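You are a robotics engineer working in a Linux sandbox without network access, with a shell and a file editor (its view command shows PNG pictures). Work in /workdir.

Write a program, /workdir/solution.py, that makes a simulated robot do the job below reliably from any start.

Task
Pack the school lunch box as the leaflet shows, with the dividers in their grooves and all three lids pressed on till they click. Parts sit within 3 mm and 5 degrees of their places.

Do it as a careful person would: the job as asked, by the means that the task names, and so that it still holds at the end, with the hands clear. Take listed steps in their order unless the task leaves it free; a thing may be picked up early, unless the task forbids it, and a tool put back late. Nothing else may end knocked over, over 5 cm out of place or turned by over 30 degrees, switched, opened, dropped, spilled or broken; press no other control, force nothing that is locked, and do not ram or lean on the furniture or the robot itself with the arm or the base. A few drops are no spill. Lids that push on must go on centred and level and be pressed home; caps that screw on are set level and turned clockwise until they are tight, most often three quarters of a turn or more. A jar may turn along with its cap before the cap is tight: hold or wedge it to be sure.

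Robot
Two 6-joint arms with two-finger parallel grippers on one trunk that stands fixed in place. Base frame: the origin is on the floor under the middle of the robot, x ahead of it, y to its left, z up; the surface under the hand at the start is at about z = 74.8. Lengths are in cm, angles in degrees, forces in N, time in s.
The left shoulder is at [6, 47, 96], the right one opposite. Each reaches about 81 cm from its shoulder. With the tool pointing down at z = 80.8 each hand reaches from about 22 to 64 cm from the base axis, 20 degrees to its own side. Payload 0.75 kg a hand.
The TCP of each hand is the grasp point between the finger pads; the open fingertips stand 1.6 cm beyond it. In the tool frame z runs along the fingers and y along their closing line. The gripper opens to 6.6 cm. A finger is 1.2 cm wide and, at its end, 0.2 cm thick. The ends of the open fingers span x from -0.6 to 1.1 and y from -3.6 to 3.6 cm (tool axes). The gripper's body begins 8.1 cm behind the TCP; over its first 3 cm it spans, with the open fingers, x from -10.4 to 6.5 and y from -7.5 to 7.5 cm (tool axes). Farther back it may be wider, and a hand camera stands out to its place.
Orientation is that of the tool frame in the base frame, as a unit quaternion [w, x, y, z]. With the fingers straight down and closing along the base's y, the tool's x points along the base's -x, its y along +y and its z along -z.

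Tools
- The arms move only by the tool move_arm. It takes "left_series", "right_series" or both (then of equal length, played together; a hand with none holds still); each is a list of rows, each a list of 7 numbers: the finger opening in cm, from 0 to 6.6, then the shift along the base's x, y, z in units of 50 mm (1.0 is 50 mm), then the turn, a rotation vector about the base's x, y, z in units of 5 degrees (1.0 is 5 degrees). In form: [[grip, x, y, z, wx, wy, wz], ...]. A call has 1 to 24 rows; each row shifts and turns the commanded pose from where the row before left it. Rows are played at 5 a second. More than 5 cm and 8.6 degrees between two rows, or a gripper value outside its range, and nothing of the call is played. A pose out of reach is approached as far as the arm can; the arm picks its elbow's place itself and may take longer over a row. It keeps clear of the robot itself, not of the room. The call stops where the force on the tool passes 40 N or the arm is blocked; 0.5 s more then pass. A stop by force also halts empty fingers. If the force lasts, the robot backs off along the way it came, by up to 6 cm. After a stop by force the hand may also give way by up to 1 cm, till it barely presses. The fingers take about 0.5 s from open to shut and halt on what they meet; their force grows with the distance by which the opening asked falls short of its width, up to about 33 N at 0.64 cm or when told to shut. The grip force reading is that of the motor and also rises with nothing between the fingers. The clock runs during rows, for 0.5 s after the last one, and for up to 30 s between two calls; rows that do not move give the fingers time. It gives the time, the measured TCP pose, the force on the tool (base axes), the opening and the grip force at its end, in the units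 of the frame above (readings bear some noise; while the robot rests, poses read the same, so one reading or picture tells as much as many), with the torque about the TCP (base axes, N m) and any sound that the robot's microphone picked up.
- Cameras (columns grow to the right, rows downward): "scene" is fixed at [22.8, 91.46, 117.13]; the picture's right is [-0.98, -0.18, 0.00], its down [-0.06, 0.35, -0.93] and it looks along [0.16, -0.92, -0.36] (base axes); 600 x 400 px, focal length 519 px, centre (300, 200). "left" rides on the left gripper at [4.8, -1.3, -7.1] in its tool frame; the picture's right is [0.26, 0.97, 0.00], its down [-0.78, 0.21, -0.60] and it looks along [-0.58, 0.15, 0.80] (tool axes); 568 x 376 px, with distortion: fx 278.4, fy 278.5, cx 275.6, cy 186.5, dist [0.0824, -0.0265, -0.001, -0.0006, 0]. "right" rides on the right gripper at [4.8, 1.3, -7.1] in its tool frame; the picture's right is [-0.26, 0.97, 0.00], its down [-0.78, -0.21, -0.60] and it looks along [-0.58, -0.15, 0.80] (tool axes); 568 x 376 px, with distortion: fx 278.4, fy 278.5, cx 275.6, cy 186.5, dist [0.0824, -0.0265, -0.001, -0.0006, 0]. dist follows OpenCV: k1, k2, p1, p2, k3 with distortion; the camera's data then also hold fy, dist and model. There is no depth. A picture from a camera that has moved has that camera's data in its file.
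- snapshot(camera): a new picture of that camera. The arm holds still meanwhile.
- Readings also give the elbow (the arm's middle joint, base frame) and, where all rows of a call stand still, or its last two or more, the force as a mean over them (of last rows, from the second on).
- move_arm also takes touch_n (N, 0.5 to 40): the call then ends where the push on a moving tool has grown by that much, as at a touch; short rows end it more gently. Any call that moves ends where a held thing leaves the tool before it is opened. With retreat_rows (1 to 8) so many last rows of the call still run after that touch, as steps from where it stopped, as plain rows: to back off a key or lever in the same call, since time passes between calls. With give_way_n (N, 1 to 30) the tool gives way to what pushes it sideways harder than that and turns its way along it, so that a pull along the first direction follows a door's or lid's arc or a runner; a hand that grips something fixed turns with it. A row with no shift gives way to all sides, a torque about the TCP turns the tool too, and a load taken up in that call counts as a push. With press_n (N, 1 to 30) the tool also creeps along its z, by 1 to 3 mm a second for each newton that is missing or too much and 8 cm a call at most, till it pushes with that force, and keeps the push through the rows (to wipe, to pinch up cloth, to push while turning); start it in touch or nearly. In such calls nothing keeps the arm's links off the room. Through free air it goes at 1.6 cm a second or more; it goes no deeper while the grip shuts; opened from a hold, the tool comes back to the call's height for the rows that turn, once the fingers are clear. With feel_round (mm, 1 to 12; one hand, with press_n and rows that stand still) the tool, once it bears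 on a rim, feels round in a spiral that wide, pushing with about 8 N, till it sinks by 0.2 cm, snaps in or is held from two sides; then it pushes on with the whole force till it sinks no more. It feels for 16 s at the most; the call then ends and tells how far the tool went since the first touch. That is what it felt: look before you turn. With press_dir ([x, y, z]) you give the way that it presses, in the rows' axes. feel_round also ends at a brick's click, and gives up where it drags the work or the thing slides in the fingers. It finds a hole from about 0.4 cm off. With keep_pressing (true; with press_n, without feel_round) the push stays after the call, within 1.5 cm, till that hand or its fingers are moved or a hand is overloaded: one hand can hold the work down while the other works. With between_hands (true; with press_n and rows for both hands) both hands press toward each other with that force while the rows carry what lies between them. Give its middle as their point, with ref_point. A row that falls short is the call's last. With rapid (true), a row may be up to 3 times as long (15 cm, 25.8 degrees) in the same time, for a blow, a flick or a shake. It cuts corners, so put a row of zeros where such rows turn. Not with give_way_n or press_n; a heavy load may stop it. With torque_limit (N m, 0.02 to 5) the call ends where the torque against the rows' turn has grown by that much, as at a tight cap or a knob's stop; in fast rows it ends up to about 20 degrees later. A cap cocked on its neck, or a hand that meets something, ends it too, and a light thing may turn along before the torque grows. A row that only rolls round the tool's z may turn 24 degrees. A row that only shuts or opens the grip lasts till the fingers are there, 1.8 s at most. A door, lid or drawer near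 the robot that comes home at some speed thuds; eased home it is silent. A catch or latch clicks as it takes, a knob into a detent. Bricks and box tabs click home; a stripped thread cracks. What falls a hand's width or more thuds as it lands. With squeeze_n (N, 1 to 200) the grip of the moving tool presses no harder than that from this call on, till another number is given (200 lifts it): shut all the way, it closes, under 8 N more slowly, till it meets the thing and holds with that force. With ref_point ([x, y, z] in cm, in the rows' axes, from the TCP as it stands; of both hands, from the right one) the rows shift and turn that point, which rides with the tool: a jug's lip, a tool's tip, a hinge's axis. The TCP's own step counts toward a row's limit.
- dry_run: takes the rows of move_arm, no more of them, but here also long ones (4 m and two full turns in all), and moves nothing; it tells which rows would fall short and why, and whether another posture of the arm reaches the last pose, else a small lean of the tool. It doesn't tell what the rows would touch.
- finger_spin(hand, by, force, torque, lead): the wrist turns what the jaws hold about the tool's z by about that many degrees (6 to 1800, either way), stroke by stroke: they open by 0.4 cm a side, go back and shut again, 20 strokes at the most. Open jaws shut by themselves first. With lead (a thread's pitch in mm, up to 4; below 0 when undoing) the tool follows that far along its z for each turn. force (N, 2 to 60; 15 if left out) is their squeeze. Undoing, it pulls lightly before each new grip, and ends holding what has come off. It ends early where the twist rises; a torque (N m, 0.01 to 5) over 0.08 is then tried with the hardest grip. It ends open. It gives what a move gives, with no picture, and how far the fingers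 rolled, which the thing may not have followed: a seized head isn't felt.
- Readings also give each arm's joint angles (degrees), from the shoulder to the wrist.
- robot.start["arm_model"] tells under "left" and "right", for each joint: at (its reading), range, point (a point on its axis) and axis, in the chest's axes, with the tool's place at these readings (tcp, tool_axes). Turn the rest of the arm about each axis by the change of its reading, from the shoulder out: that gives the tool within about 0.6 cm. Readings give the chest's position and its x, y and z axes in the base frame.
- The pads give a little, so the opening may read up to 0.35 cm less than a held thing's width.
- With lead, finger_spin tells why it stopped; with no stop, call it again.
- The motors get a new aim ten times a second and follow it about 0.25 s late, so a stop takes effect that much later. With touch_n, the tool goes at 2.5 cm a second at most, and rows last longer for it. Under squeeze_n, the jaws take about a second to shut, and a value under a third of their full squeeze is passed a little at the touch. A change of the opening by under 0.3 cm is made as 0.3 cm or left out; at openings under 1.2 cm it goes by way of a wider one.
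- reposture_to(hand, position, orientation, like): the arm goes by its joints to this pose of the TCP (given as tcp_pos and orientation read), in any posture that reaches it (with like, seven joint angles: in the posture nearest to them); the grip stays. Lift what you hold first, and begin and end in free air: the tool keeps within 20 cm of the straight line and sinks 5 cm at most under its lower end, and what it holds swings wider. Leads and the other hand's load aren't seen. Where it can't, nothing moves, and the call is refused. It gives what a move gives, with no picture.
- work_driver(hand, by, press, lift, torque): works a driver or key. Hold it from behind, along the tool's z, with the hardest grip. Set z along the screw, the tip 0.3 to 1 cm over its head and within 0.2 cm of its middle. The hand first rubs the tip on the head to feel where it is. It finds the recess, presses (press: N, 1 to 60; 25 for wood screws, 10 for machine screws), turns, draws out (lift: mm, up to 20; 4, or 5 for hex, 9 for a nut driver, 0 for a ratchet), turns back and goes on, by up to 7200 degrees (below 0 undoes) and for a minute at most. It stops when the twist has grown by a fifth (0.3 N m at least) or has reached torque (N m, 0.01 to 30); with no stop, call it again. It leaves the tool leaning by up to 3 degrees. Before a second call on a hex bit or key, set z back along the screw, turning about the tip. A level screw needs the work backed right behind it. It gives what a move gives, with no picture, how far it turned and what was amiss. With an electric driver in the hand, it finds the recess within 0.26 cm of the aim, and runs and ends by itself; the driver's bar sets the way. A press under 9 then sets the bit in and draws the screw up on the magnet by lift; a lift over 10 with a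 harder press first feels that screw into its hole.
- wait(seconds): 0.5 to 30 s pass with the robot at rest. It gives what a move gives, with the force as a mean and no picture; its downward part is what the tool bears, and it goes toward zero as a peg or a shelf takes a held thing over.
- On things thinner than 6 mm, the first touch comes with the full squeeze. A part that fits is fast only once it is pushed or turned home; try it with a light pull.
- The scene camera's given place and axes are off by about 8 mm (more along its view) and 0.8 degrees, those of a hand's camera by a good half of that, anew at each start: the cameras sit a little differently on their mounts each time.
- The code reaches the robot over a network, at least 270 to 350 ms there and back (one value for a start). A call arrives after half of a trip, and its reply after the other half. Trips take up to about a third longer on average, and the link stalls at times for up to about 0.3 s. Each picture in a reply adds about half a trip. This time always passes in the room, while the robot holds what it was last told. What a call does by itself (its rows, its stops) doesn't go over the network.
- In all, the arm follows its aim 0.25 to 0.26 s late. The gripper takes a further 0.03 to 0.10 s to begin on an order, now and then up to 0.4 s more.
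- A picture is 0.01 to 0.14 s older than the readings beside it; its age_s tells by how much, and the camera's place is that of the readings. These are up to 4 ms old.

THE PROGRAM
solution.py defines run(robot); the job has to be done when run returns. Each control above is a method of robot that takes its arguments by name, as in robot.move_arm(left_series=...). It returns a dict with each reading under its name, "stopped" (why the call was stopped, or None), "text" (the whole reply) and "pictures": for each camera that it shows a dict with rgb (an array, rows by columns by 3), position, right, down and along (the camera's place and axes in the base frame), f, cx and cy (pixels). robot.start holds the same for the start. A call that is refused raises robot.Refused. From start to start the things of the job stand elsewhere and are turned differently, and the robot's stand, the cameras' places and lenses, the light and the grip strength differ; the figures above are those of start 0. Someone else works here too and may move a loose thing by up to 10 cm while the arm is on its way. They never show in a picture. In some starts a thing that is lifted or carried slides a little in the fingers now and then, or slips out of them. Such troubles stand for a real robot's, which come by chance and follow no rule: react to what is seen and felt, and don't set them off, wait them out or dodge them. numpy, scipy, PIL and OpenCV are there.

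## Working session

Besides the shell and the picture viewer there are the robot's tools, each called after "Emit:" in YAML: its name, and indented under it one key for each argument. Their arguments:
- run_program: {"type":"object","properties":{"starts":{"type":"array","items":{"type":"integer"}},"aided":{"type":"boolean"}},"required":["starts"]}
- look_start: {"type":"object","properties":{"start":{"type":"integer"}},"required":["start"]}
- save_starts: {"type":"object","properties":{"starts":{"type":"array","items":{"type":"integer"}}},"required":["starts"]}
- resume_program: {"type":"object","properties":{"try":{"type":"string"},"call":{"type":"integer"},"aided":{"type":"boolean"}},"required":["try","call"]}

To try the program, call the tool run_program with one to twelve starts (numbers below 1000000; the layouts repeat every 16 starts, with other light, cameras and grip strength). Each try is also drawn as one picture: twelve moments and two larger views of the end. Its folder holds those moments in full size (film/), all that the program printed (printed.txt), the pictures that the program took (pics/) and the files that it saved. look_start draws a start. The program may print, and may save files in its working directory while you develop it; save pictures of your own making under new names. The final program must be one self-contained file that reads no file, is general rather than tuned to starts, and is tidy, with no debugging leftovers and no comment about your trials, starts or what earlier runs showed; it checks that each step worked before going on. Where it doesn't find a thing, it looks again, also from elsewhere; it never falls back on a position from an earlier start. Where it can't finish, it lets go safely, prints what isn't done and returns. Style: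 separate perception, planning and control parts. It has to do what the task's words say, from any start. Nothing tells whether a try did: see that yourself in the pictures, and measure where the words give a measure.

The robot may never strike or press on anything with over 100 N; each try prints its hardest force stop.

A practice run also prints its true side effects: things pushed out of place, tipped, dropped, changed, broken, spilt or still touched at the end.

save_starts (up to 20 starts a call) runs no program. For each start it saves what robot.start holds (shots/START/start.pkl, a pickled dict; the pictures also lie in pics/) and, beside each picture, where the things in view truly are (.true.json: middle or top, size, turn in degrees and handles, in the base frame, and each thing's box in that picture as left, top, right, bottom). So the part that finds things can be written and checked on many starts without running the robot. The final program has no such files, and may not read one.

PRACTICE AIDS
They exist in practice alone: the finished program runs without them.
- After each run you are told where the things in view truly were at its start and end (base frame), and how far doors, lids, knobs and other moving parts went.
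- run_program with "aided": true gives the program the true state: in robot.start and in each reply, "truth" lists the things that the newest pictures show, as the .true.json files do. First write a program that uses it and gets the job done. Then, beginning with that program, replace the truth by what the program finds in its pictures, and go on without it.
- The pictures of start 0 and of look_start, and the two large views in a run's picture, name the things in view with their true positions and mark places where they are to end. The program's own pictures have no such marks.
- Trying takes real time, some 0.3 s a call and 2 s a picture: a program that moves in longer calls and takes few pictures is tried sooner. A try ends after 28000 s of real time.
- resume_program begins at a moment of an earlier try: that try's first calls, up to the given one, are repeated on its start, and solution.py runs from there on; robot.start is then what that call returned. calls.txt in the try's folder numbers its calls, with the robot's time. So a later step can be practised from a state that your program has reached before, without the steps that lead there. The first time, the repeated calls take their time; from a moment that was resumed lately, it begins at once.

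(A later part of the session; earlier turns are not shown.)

```bash
cd /workdir; cat src/i_skills.py
```

```text
# =============================================================================
# Control: looking, taking, setting down and pressing
# =============================================================================
class Trouble(Exception):
    """A step didn't work out."""


class Stuck(Trouble):
    """There is no plan for a move."""


class Hopeless(Exception):
    """The job can't be finished."""


class Mover:
    """Moves the two arms about without touching anything, and takes their pictures."""
    DETOURS = [(0, 0), (0.25, 0), (0.5, 0), (0.25, 6), (0.6, 8), (1, 10)]  # by what share drawn in, and how far lifted

    def __init__(self, robot, scene):
        self.robot, self.scene = robot, scene
        self.arms = {side: Arm(robot, hand) for side, hand in scene.hands.items()}
        self.bumps = []

    def check(self, arm, stopped):
        if stopped and "left the tool" in stopped and arm.hand.held:
            self.miss_load(arm)
        if stopped:
            self.bumps.append(arm.pose[:3, 3])
            raise Trouble(f"the {arm.side} arm was stopped ({stopped})")

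    def miss_load(self, arm):
        """The held thing is gone: it will have to be looked for."""
        thing, arm.hand.held = arm.hand.held, None
        self.scene.belief.attach(thing, None)
        thing.lose()
        raise Trouble(f"the {thing.kind.name} slipped out of the fingers")

    def go(self, arm, tool, pace=1.0):
        self.check(arm, arm.go(tool, pace))

    def arrive(self, arm, tool, pace, free=True, tolerance=0.12):
        """Go to a pose, and again while the readings tell that the soft joints fell short of it."""
        for _ in range(4):
            self.check(arm, arm.go(tool, pace, free=free))
            miss = (arm.pose - tool)[:3, 3]
            if np.linalg.norm(miss[:2]) < tolerance and abs(miss[2]) < (0.2 if free else 0.4):
                return
        if free and np.linalg.norm(miss) > 0.6:
            raise Trouble(f"the {arm.side} hand doesn't get to its aim")

    def cruising_height(self, arm, tool):
        """The TCP's height at which the hand and its load pass over everything."""
        tops = [apply(thing.pose, thing.kind.wire)[:, 2].max() for thing in self.scene.known()
                if not self.scene.holder(thing)]
        points = np.vstack([solid.corners for solid in gripper(OPEN)])
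        if arm.hand.held:
            points = np.vstack([points, apply(arm.hand.held.local, arm.hand.held.kind.wire)])
        return max(tops + [TABLE + 6.2]) + 1.8 - (points @ tool[2, :3]).min()

    def rise(self, arm, height=0.0):
        height = max(height, self.cruising_height(arm, arm.pose))
        stopped = arm.pose[2, 3] < height - 0.5 and arm.go(shifted(arm.pose, Z * (height - arm.pose[2, 3])), 1.5)
        if arm.adrift and arm.pose[2, 3] > height - 3:
            arm.anchor()
        self.check(arm, stopped)

    def make_ready(self, arm):
        """Lift a hand clear and, if it is empty, open it so that its camera sees well."""
        self.rise(arm)
        if not arm.hand.held and arm.grip < OPEN:
            arm.set_grip(OPEN, squeeze_n=200)

    def travel(self, arm, tool):
        """Go up, over and down to a pose; the other arm makes way if it has to."""
        height = max(self.cruising_height(arm, arm.pose), self.cruising_height(arm, tool))
        self.rise(arm, height)
        over = shifted(tool, Z * max(0, height - tool[2, 3]))
        idle = self.arms[other(arm.side)]
        if not self.keeps_off(arm, (self.route(arm, over) or []) + [tool]):
            self.park(idle)
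        self.fly(arm, over)
        if over[2, 3] > tool[2, 3]:
            self.go(arm, tool, 1.5)

    def keeps_off(self, arm, path):
        idle = self.arms[other(arm.side)]
        return all(arms_apart(arm.side, step, idle.side, idle.pose) for step in path[::-2])

    def route(self, arm, goal):
        """A free way to a pose, be it direct, curved, with the hand drawn in first or higher up; or None."""
        obstacles, home = Obstacles(self.scene), SHOULDERS[arm.side] + (32, -8 * np.sign(SHOULDERS[arm.side][1]), 0)
        for (share, lift), bulge in itertools.product(self.DETOURS, (0, 9)):
            ends = [shifted(end, share * (home - end[:3, 3]) * [1, 1, 0] + Z * lift) for end in (arm.pose, goal)]
            middle = sweep(arm.side, *ends, bulge)
            if middle and all(obstacles.clearance(step, OPEN) > 0.3 for step in middle[1:-1:2]):
                path = line(arm.pose, ends[0])[:-1] + middle + line(ends[1], goal)[1:]
                if np.abs(np.diff([joints_for(arm.side, step) for step in path], axis=0)).max() < 60:
                    return path
        return None

    def fly(self, arm, goal):
        path = self.route(arm, goal)
        if path is None:
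            raise Trouble(f"the {arm.side} arm has no free way")
        self.check(arm, arm.follow(path, 2.5 if arm.hand.held else 3.5))

    def park(self, arm):
        home = plan_park(arm.hand)
        if gap(arm.pose, home)[0] > 2:
            self.rise(arm)
            self.fly(arm, home)

    def view(self, arm):
        picture = Picture(self.robot.snapshot(camera=arm.side)["pictures"][arm.side], arm.hand.warmth)
        arm.read_camera(picture)
        self.scene.belief.doubt(arm.hand.flex, [0.03, 0.03, 0.03, 0.06, 0.06, 0.06])
        return View(self.scene, picture, arm.hand.camera)

    def view_from(self, arm, tool):
        """The view from a pose, or None if the arm can't get there."""
        if (posture_cost(arm.side, tool, 0) > 4 or tool[2, 3] < self.cruising_height(arm, tool) + 1
                or Obstacles(self.scene).clearance(tool, OPEN) < 1):
            return None
        self.make_ready(arm)
        if self.route(arm, tool) is None:
            return None
        self.travel(arm, tool)
        return self.view(arm)


class Surveyor:
    """Finds the things, and how the arms' readings are off."""
    ROUND_THE_BOX = [(34, 5, 10), (26, 37, 5), (26, -38, 10), (30, -13, -10), (24, 0, 25), (32, 42, 22),
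                     (27, 17, -5), (30, -53, 20), (33, -23, 25), (34, 0, 25), (30, 17, 28), (38, 0, 25),
                     (37, 20, 30), (37, -20, 30), (43, 0, 22), (43, 30, 25), (43, -30, 25)]

    def __init__(self, mover):
        self.mover, self.scene = mover, mover.scene
        self.middle = None

    def begin(self):
        for arm in self.mover.arms.values():
            self.mover.park(arm)
        first = self.find_box()
        for side in (first, other(first)):
            self.calibrate(self.mover.arms[side])
        self.middle = self.scene.box.place
        table_map, views, kept = TableMap(), self.views(self.scene.parts), []
        for view, target in views:
            table_map.add(view)
            kept.append((view, target))
            if len(kept) > 5 and self.scene.settle_mats(table_map):
                census = Census(self.scene, self.scene.parts)
                return any(census.add(*entry) for entry in itertools.chain(kept, views))
        raise Trouble("the board and the tray aren't to be seen")

    def find_box(self):
        box = self.scene.box
        box.sightings = 0
        for (x, y), swing, side in itertools.product([(46, 0), (46, 20), (46, -20), (58, 0), (34, 0)], (0, 35), SIDES):
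            arm = self.mover.arms[side]
            view = self.mover.view_from(arm, viewpoint(arm.hand, np.array([x, y, TABLE]), 42, swing, 12, 150))
            if view and self.scene.search(view, box, np.array([x, y]), 35):
                return side
        raise Trouble("the box isn't to be seen")

    def calibrate(self, arm):
        """Pictures of the box from several sides tell a camera's colour cast, and where it and the fingers are."""
        scene, hand = self.scene, arm.hand
        before, shots, warmths, agreement = scene.belief.save(), [], [], 0
        for distance, swing, lean in self.ROUND_THE_BOX:
            view = self.mover.view_from(arm, viewpoint(hand, scene.box.place + Z, distance, swing, lean))
            if view is None:
                continue
            shots.append((hand.flange.readings, view))
            if scene.follow(view, scene.box):
                warmths.append(view.warmth())
                hand.warmth = np.median(warmths)
            if len(shots) > 4:
                agreement = scene.take_in(hand, shots, before)
                if scene.locate_fingers(hand, [view.picture for _, view in shots]) and agreement > 0.8:
                    return
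        if agreement < 0.5:
            raise Trouble(f"the {arm.side} hand can't be calibrated on the box")

    def views(self, sought, near=None):
        """Frozen views of the table from one place after another, and what each is aimed at."""
        for side, tool, target in plan_views(self.scene, self.middle, near):
            view = self.mover.view_from(self.mover.arms[side], tool)
            if view:
                for thing in [thing for thing in self.scene.tracked() if thing not in sought]:
                    if self.scene.track(view, thing) is False and not thing.parent and thing.kind not in DIVIDERS:
                        thing.doubtful = thing is not self.scene.box
                yield view.frozen(), target

    def look_for(self, things, near=None, perched=False):
        """Look till the places of some things are certain, or there is nowhere else to look from."""
        census = Census(self.scene, things, perched)
        any(census.add(*entry) for entry in self.views(things, near))

    def look_round(self, place):
        """See whether the things round a place are still where they were."""
        list(itertools.islice(self.views([], place), 3))


class Handler:
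    """Takes things, sets them down, drags and presses them."""
    CLOSE_BY = [(24, 0, 0), (26, 0, 12), (30, 0, 20), (36, 0, 25), (42, 0, 25)]

    def __init__(self, mover):
        self.mover, self.scene, self.arms = mover, mover.scene, mover.arms

    @property
    def clicks(self):
        return sum(arm.clicks for arm in self.arms.values())

    def look(self, arm, thing, afresh=False):
        """Track the box, a thing and its neighbours; whether the thing showed, or None if the picture can't tell."""
        view, scene = self.mover.view(arm), self.scene
        near = [part for part in scene.tracked() if np.linalg.norm(part.place - thing.place) < part.kind.radius + 11]
        seen = {part: scene.follow(view, part) for part in dict.fromkeys([scene.box, thing, *near])}
        if afresh and scene.reconsider(view, thing):
            return True
        return seen[thing]

    def inspect(self, thing):
        """Look at a thing from above with the free hands, and from more sides if that leaves doubt."""
        verdicts = []
        for arm in self.arms.values():
            self.mover.make_ready(arm)
            if arm.hand.held:
                self.mover.park(arm)
        for turned, side in itertools.product((0, 45, -45), self.scene.free_sides()):
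            arm = self.arms[side]
            tools = [viewpoint(arm.hand, thing.middle, distance, swing + turned, lean, 150)
                     for distance, swing, lean in self.CLOSE_BY]
            tool = next((tool for tool in tools if posture_cost(arm.side, tool, 0) < 3), None)
            if tool is not None:
                self.mover.travel(arm, tool)
                verdicts.append(self.look(arm, thing))
            if abs(verdicts.count(True) - verdicts.count(False)) > 1:
                break
        if verdicts.count(True) <= verdicts.count(False):
            self.lose(thing)

    def lose(self, thing):
        thing.lose()
        raise Trouble(f"the {thing.kind.name} isn't where it should be")

    def post(self, arm, points):
        """Bring the idle hand to where it can watch, unless it sees well enough already."""
        idle = self.arms[other(arm.side)]
        tool = plan_post(self.scene, idle.hand, arm.hand, points)
        if tool is None:
            self.mover.park(idle)
            return None
        distance, angle = gap(idle.pose, tool)
        if distance > 1.5 or angle > 5:
            self.mover.rise(idle)
            if not self.mover.keeps_off(idle, self.mover.route(idle, tool) or []):
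                self.mover.park(idle)
            self.mover.fly(idle, tool)
        return idle

    def close_in(self, thing, grasp):
        """Bring the open fingers round a thing, looking twice on the way; False if the grasp no longer fits."""
        arm, planned, verdicts = self.arms[grasp.side], grasp.tool_on(thing), []
        thing.grips_tried.append(planned)
        self.mover.rise(arm)
        arm.set_grip(grasp.opening, squeeze_n=200)
        self.mover.travel(arm, shifted(planned, Z * RISE))
        for height in (thing.kind.height + 1.2 - apply(grasp.hold, FINGERTIP)[2], 0):
            afresh = not verdicts and thing.kind is LONG_DIVIDER and not thing.parent
            verdicts.append(self.look(arm, thing, afresh))
            if verdicts[-1] is False or verdicts == [None, None]:
                self.lose(thing)
            tool = grasp.tool_on(thing)
            distance, angle = gap(tool, planned)
            if distance > 1.5 or angle > 10 or Obstacles(self.scene, [thing]).clearance(tool, grasp.opening) < -0.2:
                return False
            self.mover.arrive(arm, shifted(tool, thing.pose[:3, 2] * height), 1.0)
        if thing.kind in LYING_DIVIDERS:
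            self.mover.check(arm, arm.go(shifted(tool, Z * -0.35), 0.3, free=False))
        return True

    def shut(self, arm, thing, grasp):
        grip = GRIPS[thing.kind]
        arm.set_grip(0, 9 if grip.squeeze < 20 else 4, squeeze_n=grip.squeeze)
        if not max(grip.width - 0.7 - 0.6 * grip.spare, 0.08) < arm.hand.opening < grip.width + 0.45:
            arm.set_grip(grasp.opening, 4)
            self.lose(thing)
        arm.release = min(grip.release, arm.hand.opening + 1.3)

    def hold(self, arm, thing, grasp):
        """From now on a thing rides with the fingers, which have lined it up with themselves."""
        off = step_of(grasp.hold @ inverse(arm.pose) @ thing.pose @ grasp.first_turn) * [1, 0, 1, 0, 1, 0]
        askew = abs(grasp.hold[2, 1]) + 0.1 * (thing.kind in LYING_DIVIDERS)
        self.scene.belief.reset(thing, arm.hand.tool, inverse(grasp.hold) @ nudge(off),
                                [0.12, 0.05 + 1.5 * askew, 0.12, 0.6 + 40 * askew, 1.5, 0.6])
        arm.hand.held, thing.spots_tried = thing, []

    def take(self, thing, grasp, lift=2.0):
        """Grip a thing and lift it; False if that has to be planned anew."""
        arm = self.arms[grasp.side]
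        if not self.close_in(thing, grasp):
            return False
        self.shut(arm, thing, grasp)
        if thing.kind in LIDS and thing.parent:
            self.scene.belief.doubt(thing.parent, [0.3, 0.3, 0, 0, 0, 0])
        self.hold(arm, thing, grasp)
        self.mover.go(arm, shifted(arm.pose, Z * lift), 0.7)
        self.check_hold(arm)
        if lift > 1:
            self.look(arm, thing)
        return True

    def check_hold(self, arm):
        """The opening tells whether the held thing is still there."""
        if arm.hand.opening < max(GRIPS[arm.hand.held.kind].width - 2, 0.05):
            self.mover.miss_load(arm)

    def watch(self, arm, watcher):
        self.check_hold(arm)
        for viewer in filter(None, (arm, watcher)):
            self.look(viewer, arm.hand.held)

    def hand_over(self, giver, goal):
        """Pass a divider that is held by its edges to the other hand, which takes it by its faces; gives that grasp."""
        thing, taker = giver.hand.held, self.arms[other(giver.side)]
        frame, kind = thing.way_up(), thing.kind.upright
        _, grasp, tool = plan_handover(self.scene, kind, giver.side, inverse(thing.local @ frame), goal)
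        if grasp is None:
            raise Trouble(f"the {kind.name} can't be handed over")
        self.mover.travel(giver, tool)
        self.watch(giver, None)
        self.meet(giver, taker, frame @ grasp.first_turn @ grasp.hold, grasp.opening)
        self.scene.belief.displace(thing, frame)
        thing.kind, giver.hand.held, taker.release = kind, None, GRIPS[kind].release
        self.hold(taker, thing, grasp)
        self.back_off(giver, giver.release + 0.5)
        return grasp

    def meet(self, giver, taker, hold, opening):
        """Bring a hand to a pose on the thin thing that the other one holds, looking twice on the way, and shut it."""
        thing = giver.hand.held
        self.mover.rise(taker)
        taker.set_grip(opening, squeeze_n=200)
        self.mover.fly(taker, thing.pose @ hold @ pose(Z * -STAND_OFF))
        try:
            for back in (3.5, 0):
                self.watch(giver, taker)
                self.mover.arrive(taker, thing.pose @ hold @ pose(Z * -back), 0.8)
            taker.set_grip(0, 4)
            if not 0.08 < taker.hand.opening < 0.75:
                raise Trouble(f"the {taker.side} hand missed the {thing.kind.name}")
        except Trouble:
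            self.back_off(taker, opening)
            raise

    def back_off(self, arm, opening):
        arm.set_grip(opening, 4)
        self.mover.go(arm, arm.pose @ pose(Z * -STAND_OFF))
        self.mover.park(arm)

    def servo(self, arm, goal, offset, tolerance, watcher):
        """Bring the held thing to a pose in a goal's frame, by what both cameras show."""
        thing = arm.hand.held
        lever = DEG * thing.kind.radius * (1 if thing.kind.period else 0.5)
        for attempt in range(7):
            self.watch(arm, watcher)
            miss = step_of(inverse(goal.pose @ offset) @ thing.pose)
            if np.abs(miss * [1, 1, 1 / 3, lever, lever, lever]).max() < tolerance * 1.15 ** attempt:
                return
            if np.linalg.norm(miss[:2]) > 1.5:
                break
            self.mover.go(arm, goal.pose @ offset @ inverse(thing.local), 0.5)
        raise Trouble(f"the {thing.kind.name} can't be lined up with its place")

    def carry(self, arm, goal, offset):
        """Take the held thing to a pose in a goal's frame, where the other hand can watch it."""
        thing, box = arm.hand.held, self.scene.box
        for attempt in range(4):
            tool = goal.pose @ offset @ inverse(thing.local)
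            if not within_reach(arm.side, tool):
                break
            self.mover.travel(arm, shifted(tool, Z * max(self.mover.cruising_height(arm, tool) - tool[2, 3], 0)))
            sights = [apply(goal.pose @ offset, thing.kind.wire)]
            sights += [apply(box.pose, BOX.wire)] * (thing.kind is BOX_LID)
            watcher = goal.base and self.post(arm, np.vstack(sights)[::10])
            sightings = box.sightings
            self.watch(arm, watcher)
            tool = goal.pose @ offset @ inverse(thing.local)
            if not goal.base and in_the_way(self.scene, footprint(thing.kind, goal.pose)):
                break
            if goal.base and box.sightings == sightings and not attempt:
                self.inspect(box)
            elif np.linalg.norm((tool - arm.pose)[:2, 3]) < 1.5:
                self.mover.go(arm, tool)
                return watcher
        raise Trouble(f"the {thing.kind.name} can't be brought to its place")

    def let_go(self, arm, goal, fall):
        """Open the fingers a little and draw them up; the thing is then believed at its goal's height."""
        thing = arm.hand.held
        off = step_of(inverse(goal.pose) @ thing.pose) * [1, 1, 0, 0, 0, 1]
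        arm.set_grip(arm.release, 5)
        arm.hand.held = None
        slack = 0.14 + 0.1 * fall
        self.scene.belief.reset(thing, goal.base, goal.local @ nudge(off), [slack, slack, 0.06, 0.7, 0.7, 1 + fall])
        if thing.kind in LIDS and goal.base:
            self.unsettle(thing)
        self.mover.go(arm, shifted(arm.pose, Z * 3.0), 0.7)
        self.mover.rise(arm)

    def unsettle(self, lid):
        """A lid that was let go or pressed may ride on its rim, and may have pushed what it lies on."""
        tilt = 14 / lid.kind.radius
        self.scene.belief.doubt(lid, [0.1, 0.1, 0.17, tilt, tilt, 0])
        self.scene.belief.doubt(lid.parent, [0.15, 0.15, 0, 0, 0, 0])

    def set_down(self, arm, goal, over):
        """Lower the held thing from a height over its goal as far as the fingers fit, and let go."""
        thing = arm.hand.held
        watcher = self.carry(arm, goal, pose(Z * over))
        if goal.base:
            self.servo(arm, goal, pose(Z * over), 0.1 if thing.kind in LIDS else 0.15, watcher)
        fall = min(Obstacles(self.scene).drop(goal.pose @ inverse(thing.local), arm.release), over)
        if goal.base and fall + 0.6 < over and thing.kind not in LIDS:
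            self.mover.go(arm, goal.pose @ pose(Z * (fall + 0.5)) @ inverse(thing.local), 0.7)
            self.servo(arm, goal, pose(Z * (fall + 0.5)), 0.1, watcher)
        tool = goal.pose @ pose(Z * (fall + 0.05)) @ inverse(thing.local)
        self.mover.arrive(arm, tool, 0.4, free=False)
        if not goal.base and arm.pose[2, 3] > tool[2, 3] + 1.0:
            self.mover.check(arm, "something is under it")
        self.let_go(arm, goal, fall)

    def shift(self, thing, grasp, goal):
        """Put right a thing that stands a little off its goal. For so short a way the joints' readings will do."""
        if self.take(thing, grasp, 0.15):
            arm = self.arms[grasp.side]
            self.mover.arrive(arm, goal.pose @ pose(Z * 0.1) @ inverse(thing.local), 0.4, free=False, tolerance=0.06)
            self.let_go(arm, goal, 0)
            self.inspect(thing)

    def ease_in(self, arm, goal, steps, push):
        """Lower the held thing corner first and level it, by steps of its goal's way that push the box a little."""
        thing, box = arm.hand.held, self.scene.box
        watcher = self.carry(arm, goal, goal.entry)
        self.servo(arm, goal, goal.entry, 0.1, watcher)
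        tools = [goal.pose @ goal.tipped(*step) @ inverse(thing.local) for step in steps]
        self.mover.go(arm, tools[0], 0.4)
        self.mover.check(arm, arm.follow([arm.pose] + tools[1:], 0.15, False))
        box.local = shifted(box.local, goal.pose[:3, :3] @ goal.outward * push)
        self.scene.belief.doubt(box, [0.2, 0.2, 0, 0, 0, 0.7])
        return watcher

    def cover(self, arm, rim):
        """Put the lid on the box. Whether it went over the rim all round shows once it lies free."""
        self.ease_in(arm, rim, [(1.2, 0.3, 0.55), (1.2, 0.05, 0.75), (1.2, -0.25, 0.95), (0.6, -0.3, 0.95),
                                (0, -0.3, 0.9), (0, -0.15, 0.8)], -0.15)
        self.let_go(arm, rim, 0)

    def slot_in(self, arm, slot):
        """Put a divider in its grooves. If it goes in beside them, the next try aims the other way."""
        thing = arm.hand.held
        watcher = self.ease_in(arm, slot, [(0.65, -0.15, 0.7), (0.65, 0.25, 0.7), (0.33, 0.33, 0.75), (0, 0.38, 0.9),
                                           (0, 0.33, 1.6)], 0.3)
        self.scene.belief.doubt(thing, [0.05, 0, 0.05, 0, 1.0, 0])
        self.watch(arm, watcher)
        _, asides, heights = slot.ends(thing).T
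        if np.ptp(heights) > 0.6 or heights.mean() > slot.RIM - 1.0 or np.abs(asides).max() > 0.42:
            slot.aside = np.clip(slot.aside - np.clip(0.4 * asides.mean(), -0.15, 0.15), -0.35, 0.35)
            raise Trouble(f"the {thing.kind.name} missed its grooves")
        self.mover.check(arm, arm.go(shifted(arm.pose, Z * (0.1 - heights.mean())), 0.5, free=False))
        self.let_go(arm, slot, 0)

    def drag(self, goal):
        """Slide the box to a goal by one of its walls."""
        box, grasp = self.scene.box, plan_drag(self.scene, goal)
        if grasp is None:
            raise Stuck("the box can't be gripped")
        if not self.close_in(box, grasp):
            return
        arm = self.arms[grasp.side]
        self.shut(arm, box, grasp)
        on_hand = inverse(arm.pose) @ box.pose
        stopped = arm.go(goal @ inverse(on_hand), 0.8, free=False)
        reached = arm.pose @ on_hand
        self.scene.belief.reset(box, None, flat_pose(*reached[:2, 3], TABLE, yaw_of(reached)),
                                Scene.FLAT * [1, 1, 1, 1, 1, 0.6])
        arm.set_grip(grasp.opening, 4)
        self.mover.check(arm, stopped)
        self.inspect(box)

    def touch(self, thing, point):
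        """Set the shut fingers of the better arm on a point of a thing's top."""
        plan = plan_touch(self.scene, apply(thing.pose, point), [thing])
        if plan is None:
            raise Trouble(f"the {thing.kind.name} can't be reached with a fingertip")
        arm, on_thing = self.arms[plan[0]], inverse(thing.pose) @ plan[1]
        self.mover.rise(arm)
        arm.set_grip(0, squeeze_n=200)
        self.mover.travel(arm, shifted(plan[1], Z * 1.5))
        if self.look(arm, thing) is False or gap(thing.pose @ on_thing, plan[1])[0] > 1.5:
            self.lose(thing)
        self.mover.arrive(arm, shifted(thing.pose @ on_thing, Z * 0.4), 0.5)
        self.mover.check(arm, arm.go(shifted(thing.pose @ on_thing, Z * -0.15), 0.3, free=False))
        return arm

    def withdraw(self, arm):
        self.mover.go(arm, shifted(arm.pose, Z * 2.0), 0.7)
        self.mover.make_ready(arm)

    def press(self, lid, forces):
        """Press on the middle of a lid, harder each time, till it clicks."""
        arm, clicks = self.touch(lid, Z * lid.kind.height), self.clicks
        for force in forces:
            if arm.push(force) or self.clicks > clicks:
                break
        self.unsettle(lid)
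        self.withdraw(arm)

    def slide(self, thing, point, goal, tolerance):
        """Slide a flat thing along under a fingertip on a point of it, till that point is seen over a goal."""
        arm = self.touch(thing, point)
        start = apply(thing.pose, point)
        tip, way = apply(inverse(arm.pose), start), np.linalg.norm(goal.pose[:3, 3] - start)
        tool, stopped = shifted(arm.pose, Z * -(0.25 + 0.08 * way)), None
        for _ in range(6):
            at, before = apply(thing.pose, point), arm.pose
            shift = (goal.pose[:3, 3] - at) * [1, 1, 0]
            if stopped or np.linalg.norm(shift) < tolerance or np.linalg.norm((apply(before, tip) - at)[:2]) > 1.5:
                break
            shift *= min(4 / np.linalg.norm(shift), 1)
            stopped = arm.follow(line(tool, shifted(tool, shift)), 0.6, False)
            tool, moved = shifted(tool, shift), (arm.pose - before)[:3, 3] * [1, 1, 0]
            thing.local = shifted(thing.local, moved @ (thing.parent.pose[:3, :3] if thing.parent else np.eye(3)))
            self.scene.belief.doubt(thing, Scene.FLAT * [1, 1, 0, 0, 0, 1] * min(0.3 + np.linalg.norm(shift) / 3, 2))
            self.look(arm, thing)
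        self.scene.belief.doubt(thing, [0.2, 0.2, 0, 0, 0, 1])
        self.withdraw(arm)
        self.mover.check(arm, stopped)
        self.inspect(thing)
```

```bash
cd /workdir; cat src/j_job.py; cat dev/cal5.py
```

```text
# =============================================================================
# The job
# =============================================================================
class Step:
    """A step of the leaflet: a kind, and its place in the box, whose x points away from the robot."""

    def __init__(self, kind, x, y, z, yaw=0, on=BOX, closed=None):
        self.kind, self.local, self.on, self.closed = kind, flat_pose(x, y, z, yaw), on, closed
        self.thing = self.aim = self.home = None
        self.done = self.stale = False
        self.tries = self.settings = self.shifts = self.presses = self.clicks = 0


def leaflet():
    on_block, on_pot = BOX_FLOOR + FREEZER_BLOCK.height, BOX_FLOOR + POT_LID_SEAT
    return [Step(LONG_DIVIDER, 0, 3.6, BOX_FLOOR), Step(LONG_DIVIDER, 0, -3.6, BOX_FLOOR, 180),
            Step(SHORT_DIVIDER, 0, 7.125, BOX_FLOOR, 90), Step(SHORT_DIVIDER, 0, -7.125, BOX_FLOOR, 90),
            Step(FREEZER_BLOCK, 0, 0, BOX_FLOOR),
            Step(SANDWICH, 3.5, 0, on_block), Step(SANDWICH, -3.5, 0, on_block),
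            Step(PURPLE_POT, 3.83, 7.13, BOX_FLOOR), Step(YELLOW_POT, -3.83, 7.13, BOX_FLOOR),
            Step(PURPLE_LID, 3.83, 7.13, on_pot, on=PURPLE_POT, closed=CLOSED_PURPLE_POT),
            Step(YELLOW_LID, -3.83, 7.13, on_pot, on=YELLOW_POT, closed=CLOSED_YELLOW_POT),
            Step(MUFFIN, 3.83, -7.13, BOX_FLOOR), Step(SATSUMA, -3.83, -7.13, BOX_FLOOR),
            Step(BOX_LID, 0, 0, BOX_LID_SEAT, 90)]


class Job:
    """Works through the leaflet. Each move is chosen by what was last seen, so that mishaps are made good."""
    MOVES = 24  # at most, for one step
    PRESSES = [(10, 15, 20, 26), (26, 33), (42,), (50,)]

    def __init__(self, robot):
        self.steps = leaflet()
        self.scene = Scene([step.kind for step in self.steps])
        self.mover = Mover(robot, self.scene)
        self.surveyor, self.handler = Surveyor(self.mover), Handler(self.mover)
        self.station = self.tray = self.origin = self.reviewed = None
        self.shunned = []

    def work(self):
        self.persist(self.survey, "the things aren't to be found")
        for step in self.steps[:-1]:
            self.pack(step)
        self.review()
        self.pack(self.steps[-1])
        if self.jolted():
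            print("The box was jolted as it was shut, so things in it may have shifted.")

    def persist(self, move, complaint):
        """Make one move after another till one tells that all is well."""
        for _ in range(self.MOVES):
            try:
                if move():
                    return
            except Trouble as trouble:
                print(f"Going on after a mishap: {trouble}.")
        raise Hopeless(complaint)

    def survey(self):
        self.surveyor.begin()
        stands = [thing.place for thing in self.scene.known() if thing.kind in DIVIDERS + (BOX_LID,)]
        if stands:
            self.tray = min(self.scene.mats, key=lambda mat: np.linalg.norm(mat.place - np.mean(stands, 0)))
            self.scene.settle_pegs()
        return bool(stands)

    def pack(self, step):
        step.clicks = self.handler.clicks
        self.persist(lambda: self.advance(step), f"the {step.kind.name} can't be put in its place")
        if step.kind in DIVIDERS:
            self.scene.fix(step.thing, step.local)
        sideways, _, turned, _ = self.goal(step).miss(step.thing)
        step.done = step.kind in LIDS or sideways < 0.3 and turned < 5
        if step.closed:
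            pot_step = self.step_of(step.on)
            pot_step.thing.kind, step.thing.sightings = step.closed, 0
            self.check_again(pot_step)

    def check_again(self, step):
        """Look anew at a packed thing, which later work may have nudged, and put it right."""
        step.stale, step.shifts = True, 0
        self.scene.belief.doubt(step.thing, [0.15, 0.15, 0, 0, 0, 1.0 * bool(step.kind.period)])
        self.pack(step)

    def review(self):
        """Before the box is shut, check all that stands loose in it."""
        for step in self.steps:
            if step.on is BOX and step.kind not in DIVIDERS + (FREEZER_BLOCK, BOX_LID):
                self.check_again(step)
        self.reviewed = self.scene.box.pose

    def jolted(self):
        return gap(self.scene.box.pose, self.reviewed)[0] > 1.2

    def uncover(self, step):
        """Make a move toward another review: put the lid down, take it off the box, or look."""
        lid, step.tries = step.thing, 0
        if self.scene.holder(lid):
            return
        if not overlap(footprint(BOX_LID, lid.pose), footprint(BOX, self.scene.box.pose)):
            self.review()
            return
        grasp = step.home and plan_grasp(self.scene, lid, lid.pose, step.home.pose)
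        if not grasp:
            raise Stuck("the box can't be uncovered")
        self.move_to(lid, step.home.pose, grasp)

    def step_of(self, kind):
        return next(step for step in self.steps if step.kind is kind)

    def goal(self, step):
        if step.on is BOX:
            return Goal(self.scene.box, step.local)
        return Goal(self.step_of(step.on).thing, pose(Z * POT_LID_SEAT))

    def free_things(self, kind):
        taken = [step.thing for step in self.steps]
        return [thing for thing in self.scene.parts if thing.kind.upright is kind and thing not in taken]

    def advance(self, step):
        """Make the next move of a step; True once nothing is left to do."""
        if step.kind in LIDS and self.handler.clicks > step.clicks and not self.scene.holder(step.thing):
            return True
        self.free_hands(step)
        self.find_missing(step)
        if not self.settle_box(step):
            return False
        if not step.thing or step.thing.kind in LYING_DIVIDERS:
            self.choose(step)
        thing, goal, held = step.thing, self.goal(step), self.scene.holder(step.thing)
        sideways, height, turned, _ = goal.miss(thing)
        if step.stale:
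            step.stale = False
            self.handler.inspect(thing)
        elif thing.kind is BOX_LID and self.jolted():
            self.uncover(step)
        elif thing.kind in LYING_DIVIDERS:
            self.turn_up(step)
        elif thing.kind is not thing.kind.upright:
            if not self.prepare(thing, goal, None):
                self.give_way(thing)
        elif not held and thing.parent is not goal.base and sideways < 1.3 and height < 1:
            self.scene.belief.attach(thing, goal.base)
            step.stale = True
        elif held or not goal.seats(thing, 0.8 + 0.2 * max(step.settings, 1)):
            self.bring(step)
        elif thing.kind in LIDS:
            self.close(step)
        elif thing.kind not in DIVIDERS and (sideways > 0.15 + 0.015 * step.shifts or turned > 3.5) and step.shifts < 5:
            self.correct(step)
        else:
            return True
        return False

    def carrying_cost(self, step, box_pose):
        """What it costs the hand that holds a step's thing to take it to its place in a box at some pose."""
        place = box_pose @ inverse(self.scene.box.pose) @ step.aim.pose
        stops = [place] + ([place @ step.aim.entry] if step.kind in DIVIDERS else [])
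        side = self.scene.holder(step.thing).side
        return max(posture_cost(side, stop @ inverse(step.thing.local), 2) for stop in stops)

    def on_its_way(self, step):
        """Whether a step's thing is held so that the hand can take it to its place."""
        return step.tries and self.scene.holder(step.thing) and self.carrying_cost(step, self.scene.box.pose) < np.inf

    def free_hands(self, step):
        """Put back what is held and isn't worth another try. A divider, which doesn't stand by itself, is kept."""
        for arm in self.mover.arms.values():
            if arm.hand.held and arm.hand.held.kind not in DIVIDERS and not self.on_its_way(step):
                self.put_back(arm)

    def find_missing(self, step):
        """Look for whatever has gone from its place. To find what a step needs, doubt at last all outside the box."""
        scene = self.scene
        while self.mover.bumps:
            self.surveyor.look_round(self.mover.bumps.pop())
        for thing in scene.things * 2:
            if thing.doubtful:
                self.surveyor.look_for([thing], thing.place)
        wanted = [step.thing] if step.thing else self.free_things(step.kind)
        for things in ([scene.box], [self.goal(step).base], wanted):
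            loose = [part for part in scene.parts if not part.parent and part.kind not in DIVIDERS]
            for sought, perched in [(things, False), (things + loose, False), (things, False), (things, True)]:
                if not any(thing.sightings for thing in things):
                    self.surveyor.look_for(list(dict.fromkeys(sought)), perched=perched)
            if not any(thing.sightings for thing in things):
                raise Hopeless(f"the {things[0].kind.name} isn't to be seen")

    def settle_box(self, step):
        """Bring the box to where both arms reach well, or the one that holds a divider; True once it stands there."""
        scene, box = self.scene, self.scene.box
        if self.on_its_way(step):
            return True
        if len(scene.free_sides()) < 2:
            self.station = plan_station(scene, lambda poses: [min(self.carrying_cost(step, at), 100) for at in poses],
                                        self.shunned)
        elif self.station is None or gap(box.pose, self.station)[0] > 2.5:
            tasks = [(task.kind, [thing.pose for thing in [task.thing] + self.free_things(task.kind)
                                  if thing and thing.sightings], task.local) for task in self.steps if not task.done]
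            work = functools.partial(task_costs, scene, [task for task in tasks if task[1]])
            self.station = plan_station(scene, work, self.shunned)
        else:
            return True
        if gap(box.pose, self.station)[0] < 0.1:
            return True
        try:
            if self.clear(lane(box, self.station)):
                self.handler.drag(self.station)
        except Stuck:
            self.shunned, self.station = self.shunned + [self.station], None
            raise
        return False

    def choose(self, step):
        """Give a step the thing of its kind that is easiest to bring. One that has toppled may lean on the other."""
        def cost(thing):
            if thing.kind is not step.kind:
                return np.inf
            grasp = plan_grasp(self.scene, thing, thing.pose, place)
            return grasp.cost if grasp else 100 + min(transfer_costs(thing.kind, thing.pose, place)[0], 100)
        step.thing, place = None, self.goal(step).pose
        things = [thing for thing in self.free_things(step.kind) if thing.sightings]
        step.thing = min(things, key=cost) if len(things) > 1 else things[0]

    def keep_free(self):
        """The areas where nothing is to be set down."""
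        return [footprint(MAT, self.tray.pose), lane(self.scene.box, self.station)]

    def move_to(self, thing, spot, grasp):
        """Stand a thing upright on a spot."""
        goal = Goal(None, spot @ grasp.last_turn)
        self.origin = Goal(None, thing.pose @ grasp.first_turn) if thing.kind is thing.kind.upright else goal
        if self.handler.take(thing, grasp):
            self.scene.recast(thing, thing.kind.upright)
            self.handler.set_down(self.mover.arms[grasp.side], goal, 2.0)

    def put_back(self, arm):
        """Set the held thing down where it was taken or, where that can't be done, on any free spot."""
        thing = arm.hand.held
        if thing.spots_tried or not self.origin or not within_reach(arm.side, self.origin.pose @ inverse(thing.local)):
            spot = plan_spot(self.scene, arm.hand)
            self.origin = self.origin if spot is None else Goal(None, spot)
        if not self.origin:
            raise Stuck(f"there is no room for the {thing.kind.name}")
        thing.spots_tried.append(self.origin.pose[:3, 3])
        self.handler.set_down(arm, self.origin, 2.0)

    def clear(self, area, sparing=None):
        """Set aside one of the things in an area; True if there is none."""
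        things = [thing for thing in in_the_way(self.scene, area) if thing is not sparing]
        gone = [self.scene.box, *self.scene.packed()]
        plans = [(plan_rest(self.scene, thing, self.station @ self.step_of(thing.kind.upright).local,
                            self.keep_free() + [area], gone=gone, no_way_on=2.5 * EXTRA_MOVE), thing)
                 for thing in things]
        if plans:
            (_, spot, grasp), thing = min(plans, key=lambda plan: plan[0][0])
            if grasp is None:
                raise Stuck(f"the {thing.kind.name} is in the way and can't be set aside")
            self.move_to(thing, spot, grasp)
        return not plans

    def bring(self, step):
        """Take a step's thing to its place, or make a move that gets it within reach."""
        thing, goal, scene = step.thing, self.goal(step), self.scene
        if not scene.holder(thing):
            step.tries = 0
            grasp = plan_grasp(scene, thing, thing.pose, goal.pose)
            if thing.kind not in DIVIDERS and self.prepare(thing, goal, grasp):
                return
            if grasp is None:
                self.give_way(thing)
            self.origin, step.aim = Goal(thing.parent, thing.local @ grasp.first_turn), goal.turned(grasp.last_turn)
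            step.home = step.home or Goal(None, thing.pose)
            if thing.kind in DIVIDERS:
                step.aim = Slot(scene.box, step.aim.local, thing.kind)
            elif thing.kind is BOX_LID:
                step.aim = Rim(scene.box, step.aim.local, grasp.side)
            if not self.handler.take(thing, grasp):
                return
            step.tries = self.MOVES if thing.kind in DIVIDERS else 3
        arm = self.mover.arms[scene.holder(thing).side]
        step.settings, step.shifts, step.tries = step.settings + 1, 0, max(step.tries - 1, 0)
        if thing.kind in DIVIDERS:
            self.handler.slot_in(arm, step.aim)
        elif thing.kind is BOX_LID:
            self.handler.cover(arm, step.aim)
        else:
            over = 1.3 if thing.kind in LIDS else BOX.height + 0.6 - step.local[2, 3]
            self.handler.set_down(arm, step.aim, over)
        self.handler.inspect(thing)

    def give_way(self, thing):
        """A thing can't be reached, so the box is to stand elsewhere."""
        self.shunned, self.station = self.shunned + [self.scene.box.pose], None
        raise Trouble(f"the {thing.kind.name} can't be reached")

    def turn_up(self, step):
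        """Get a divider that lies on its side into a hand upright, by way of the other hand; or make room for that."""
        thing, goal = step.thing, self.goal(step)
        if self.ease_lid_off(thing) or not self.clear(footprint(thing.kind, thing.pose, margin=2.0)):
            return
        self.handler.inspect(thing)
        grasp = plan_turning(self.scene, thing, goal.pose)
        if grasp is None:
            self.give_way(thing)
        self.origin, step.tries = Goal(None, thing.pose @ grasp.first_turn), 0
        if self.handler.take(thing, grasp):
            grasp = self.handler.hand_over(self.mover.arms[grasp.side], goal.pose)
            step.aim, step.tries = Slot(goal.base, goal.local @ grasp.last_turn, thing.kind), self.MOVES
            self.origin = None

    def ease_lid_off(self, thing):
        """Shift the box lid a little if it leaves no room for a finger beside a thing; False if it stays."""
        (lid,) = self.free_things(BOX_LID)
        room = footprint(thing.kind, thing.pose, margin=1.3)
        if not lid.sightings or not overlap(footprint(BOX_LID, lid.pose), room):
            return False
        across = lid.pose[:3, 1] * np.sign(lid.pose[:3, 1] @ (lid.place - thing.place))
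        spot = shifted(lid.pose, 2.4 * across)
        grasp = self.scene.on_table(spot[:3, 3] + 7 * across) and plan_grasp(self.scene, lid, lid.pose, spot)
        if grasp:
            self.move_to(lid, spot, grasp)
        return bool(grasp)

    def prepare(self, thing, goal, grasp):
        """Where a grasp is poor or there is none, make a move that allows a better one; False if none does."""
        scene, cost = self.scene, grasp.cost if grasp else np.inf
        if cost < 9:
            return False
        relayed, spot, first = plan_rest(scene, thing, goal.pose, self.keep_free())
        if relayed < NO_WAY_ON and relayed + EXTRA_MOVE + fall_cost(2.3) * (thing.kind is FREEZER_BLOCK) < cost:
            self.move_to(thing, spot, first)
            return True
        return grasp is None and self.unblock(thing, goal)

    def unblock(self, thing, goal):
        """Make a move for a thing that can't be gripped, or can't be handed on; False if there is none."""
        scene = self.scene
        loose = [part for part in scene.known()
                 if part.kind.upright not in DIVIDERS + (BOX, BOX_LID) and not part.parent]
        if plan_grasp(scene, thing, thing.pose, thing.pose):
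            relayed, spot, _ = plan_rest(scene, thing, goal.pose, self.keep_free(), loose)
            areas = [footprint(thing.kind, spot, margin=margin) for margin in (2.5, 5)] if relayed < NO_WAY_ON else []
        elif thing.kind is FREEZER_BLOCK and handling_costs(thing.kind, thing.pose)[0] > 12:
            point, shift = plan_draw(thing)
            if self.clear(footprint(thing.kind, thing.pose, shifted(thing.pose, shift), margin=2.0), thing):
                self.handler.slide(thing, point, Goal(None, shifted(thing.pose @ pose(point), shift)), 1.5)
            return True
        elif thing.kind.upright is SANDWICH and not plan_grasp(scene, thing, thing.pose, thing.pose, loose):
            scene.recast(thing, CROSSWISE_SANDWICH if thing.kind is SANDWICH else SANDWICH)
            return thing.kind is CROSSWISE_SANDWICH
        else:
            areas = []
        areas += [footprint(thing.kind, thing.pose, margin=margin) for margin in (3, 7)]
        return not all(self.clear(area, thing) for area in areas)

    def correct(self, step):
        """Shift a thing that stands in its compartment, but not close enough to its place."""
        thing, goal = step.thing, self.goal(step).nearest(step.thing)
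        step.shifts, step.tries = step.shifts + 1, 0
        if thing.kind is FREEZER_BLOCK:
            self.handler.slide(thing, Z * thing.kind.height, goal, 0.09)
            return
        grasp = plan_shift(self.scene, thing, goal.pose)
        if grasp:
            self.origin = goal.turned(grasp.last_turn)
            self.handler.shift(thing, grasp, self.origin)

    def close(self, step):
        """Press a lid that lies on centred and level. If it won't click, set it on anew."""
        if step.presses == len(self.PRESSES):
            step.presses = 0
            self.bring(step)
            return
        step.presses += 1
        self.handler.press(step.thing, self.PRESSES[step.presses - 1])
        self.handler.inspect(step.thing)

    def stand_back(self):
        """Set down whatever is held, and take both hands away."""
        for arm in self.mover.arms.values():
            try:
                self.persist(functools.partial(self.retire, arm), f"the {arm.side} hand can't be taken away")
            except (Hopeless, self.mover.robot.Refused) as trouble:
                print(f"While standing back: {trouble}.")

    def retire(self, arm):
        if arm.hand.held:
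            self.put_back(arm)
        self.mover.park(arm)
        return True


def run(robot):
    job = Job(robot)
    try:
        job.work()
    except (Hopeless, robot.Refused) as trouble:
        print(f"Giving up: {trouble}.")
    job.stand_back()
    left = [step.kind.name for step in job.steps if not step.done]
    print("Not done: " + ", ".join(left) + "." if left else "The lunch box is packed and closed.")
"""The real Surveyor.calibrate on recorded pictures under random initial errors. usage: cal5.py TAG part parts trials"""
import sys,os,glob,json,pickle,time
for f in sorted(glob.glob(os.environ.get('SRC','/workdir/src')+'/*.py')): exec(compile(open(f).read(),f,'exec'))
if os.environ.get('HOOK'): exec(open(os.environ['HOOK']).read())
TAG,part,parts,trials=sys.argv[1],*map(int,sys.argv[2:5])
runs=sorted(glob.glob('/workdir/runs/02[57]_start*'))[part::parts]
@functools.lru_cache(None)
def load(f):
    c=json.load(open(f[:-4]+'.json')); c['rgb']=np.ascontiguousarray(cv2.imread(f)[...,::-1]); return c
class Fake:
    Refused=KeyError; start=pickle.load(open('/workdir/shots/161/start.pkl','rb')); f=None
    def snapshot(s,camera): return {'pictures':{camera:load(s.f)},'text':''}
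out={}; CHK={}; CAL={}; t0=time.process_time()
for run_ in runs:
    files=sorted(glob.glob(f'{run_}/pics/*.png'),key=lambda f:int(os.path.basename(f).split('_')[0]))[3:]
    for trial in range(trials):
        rng=np.random.default_rng(trial)
        fake=Fake(); job=Job(fake); sc=job.scene; reads=[]; views=[]; names=[]
        for a in job.mover.arms.values():
            a.mounts=[np.zeros(6)]*10
            a.hand.flange.offsets=rng.normal(0,0.45,6)*[0.9,0.7,0.7,2.5,2.0,4.0]
            a.hand.read(a.hand.readings_for(plan_park(a.hand)))
        def view(f):
            fake.f=f
            for a in job.mover.arms.values():
                if a.side not in f: a.hand.read(a.hand.readings_for(plan_park(a.hand)))
            return job.mover.view(job.mover.arms['left' if 'left' in f else 'right'])
        k=0; blank=sc.belief.save()
        while k<4 and not sc.search(view(files[k]),sc.box,np.array([46,0]),35): k+=1
        if k==4: continue
        if os.environ.get('DROP1'):
            at=sc.box.pose; sc.belief.restore(blank); sc.belief.reset(sc.box,None,at,Scene.FLAT*[2,2,1,1,1,.6]); sc.box.sightings=1
        todo=files[k+1:k+11]+(files[11:12] if run_.endswith('026_start161') else [])
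        def view_from(arm,tool):
            if not todo or arm.side not in todo[0]: return None
            names.append(os.path.basename(todo[0])); v=view(todo.pop(0)); views.append(v); reads.append((arm.hand,arm.hand.flange.readings)); return v
        job.mover.view_from=view_from; first='left' if 'left' in todo[0] else 'right'
        for side in (first,other(first)):
            try: job.surveyor.calibrate(job.mover.arms[side])
            except Trouble as t: print(run_,trial,t)
            while todo and side in todo[0]: view_from(job.mover.arms[side],None)
        chk=[]
        for (h,q),v in list(zip(reads,views))[:10]:
            h.flange.readings=q; h.flex.local=np.eye(4)
            f=v.fit(BOX,sc.box.pose,np.diag([.1,.1,.1,.3,.3,.3])**2,v.screens(sc.box)); chk.append((f.matched,f.expected,np.linalg.norm(step_of(inverse(v.camera.pose@f.pose)@sc.box.pose)*[1,1,1,.2,.2,.2])))
        CAL[os.path.basename(run_),trial]={k:(h.flange.offsets,h.tool.local@h.camera.local) for k,h in sc.hands.items()}
        CHK[os.path.basename(run_),trial]=chk
        out[os.path.basename(run_),trial]=([(n,(1,1)) for n in names[:10]],[inverse(tool_at(h.side,q+h.flange.offsets)@h.tool.local@h.camera.local)@sc.box.pose for h,q in reads[:10]])
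    load.cache_clear()
pickle.dump(CAL,open(f'/workdir/tmp/off_{TAG}.{part}','wb')); pickle.dump(CHK,open(f'/workdir/tmp/chk_{TAG}.{part}','wb')); pickle.dump(out,open(f'/workdir/tmp/cal_{TAG}_{part}.pkl','wb')); print(TAG,'cpu per trial %.1f'%((time.process_time()-t0)/len(out)))
```

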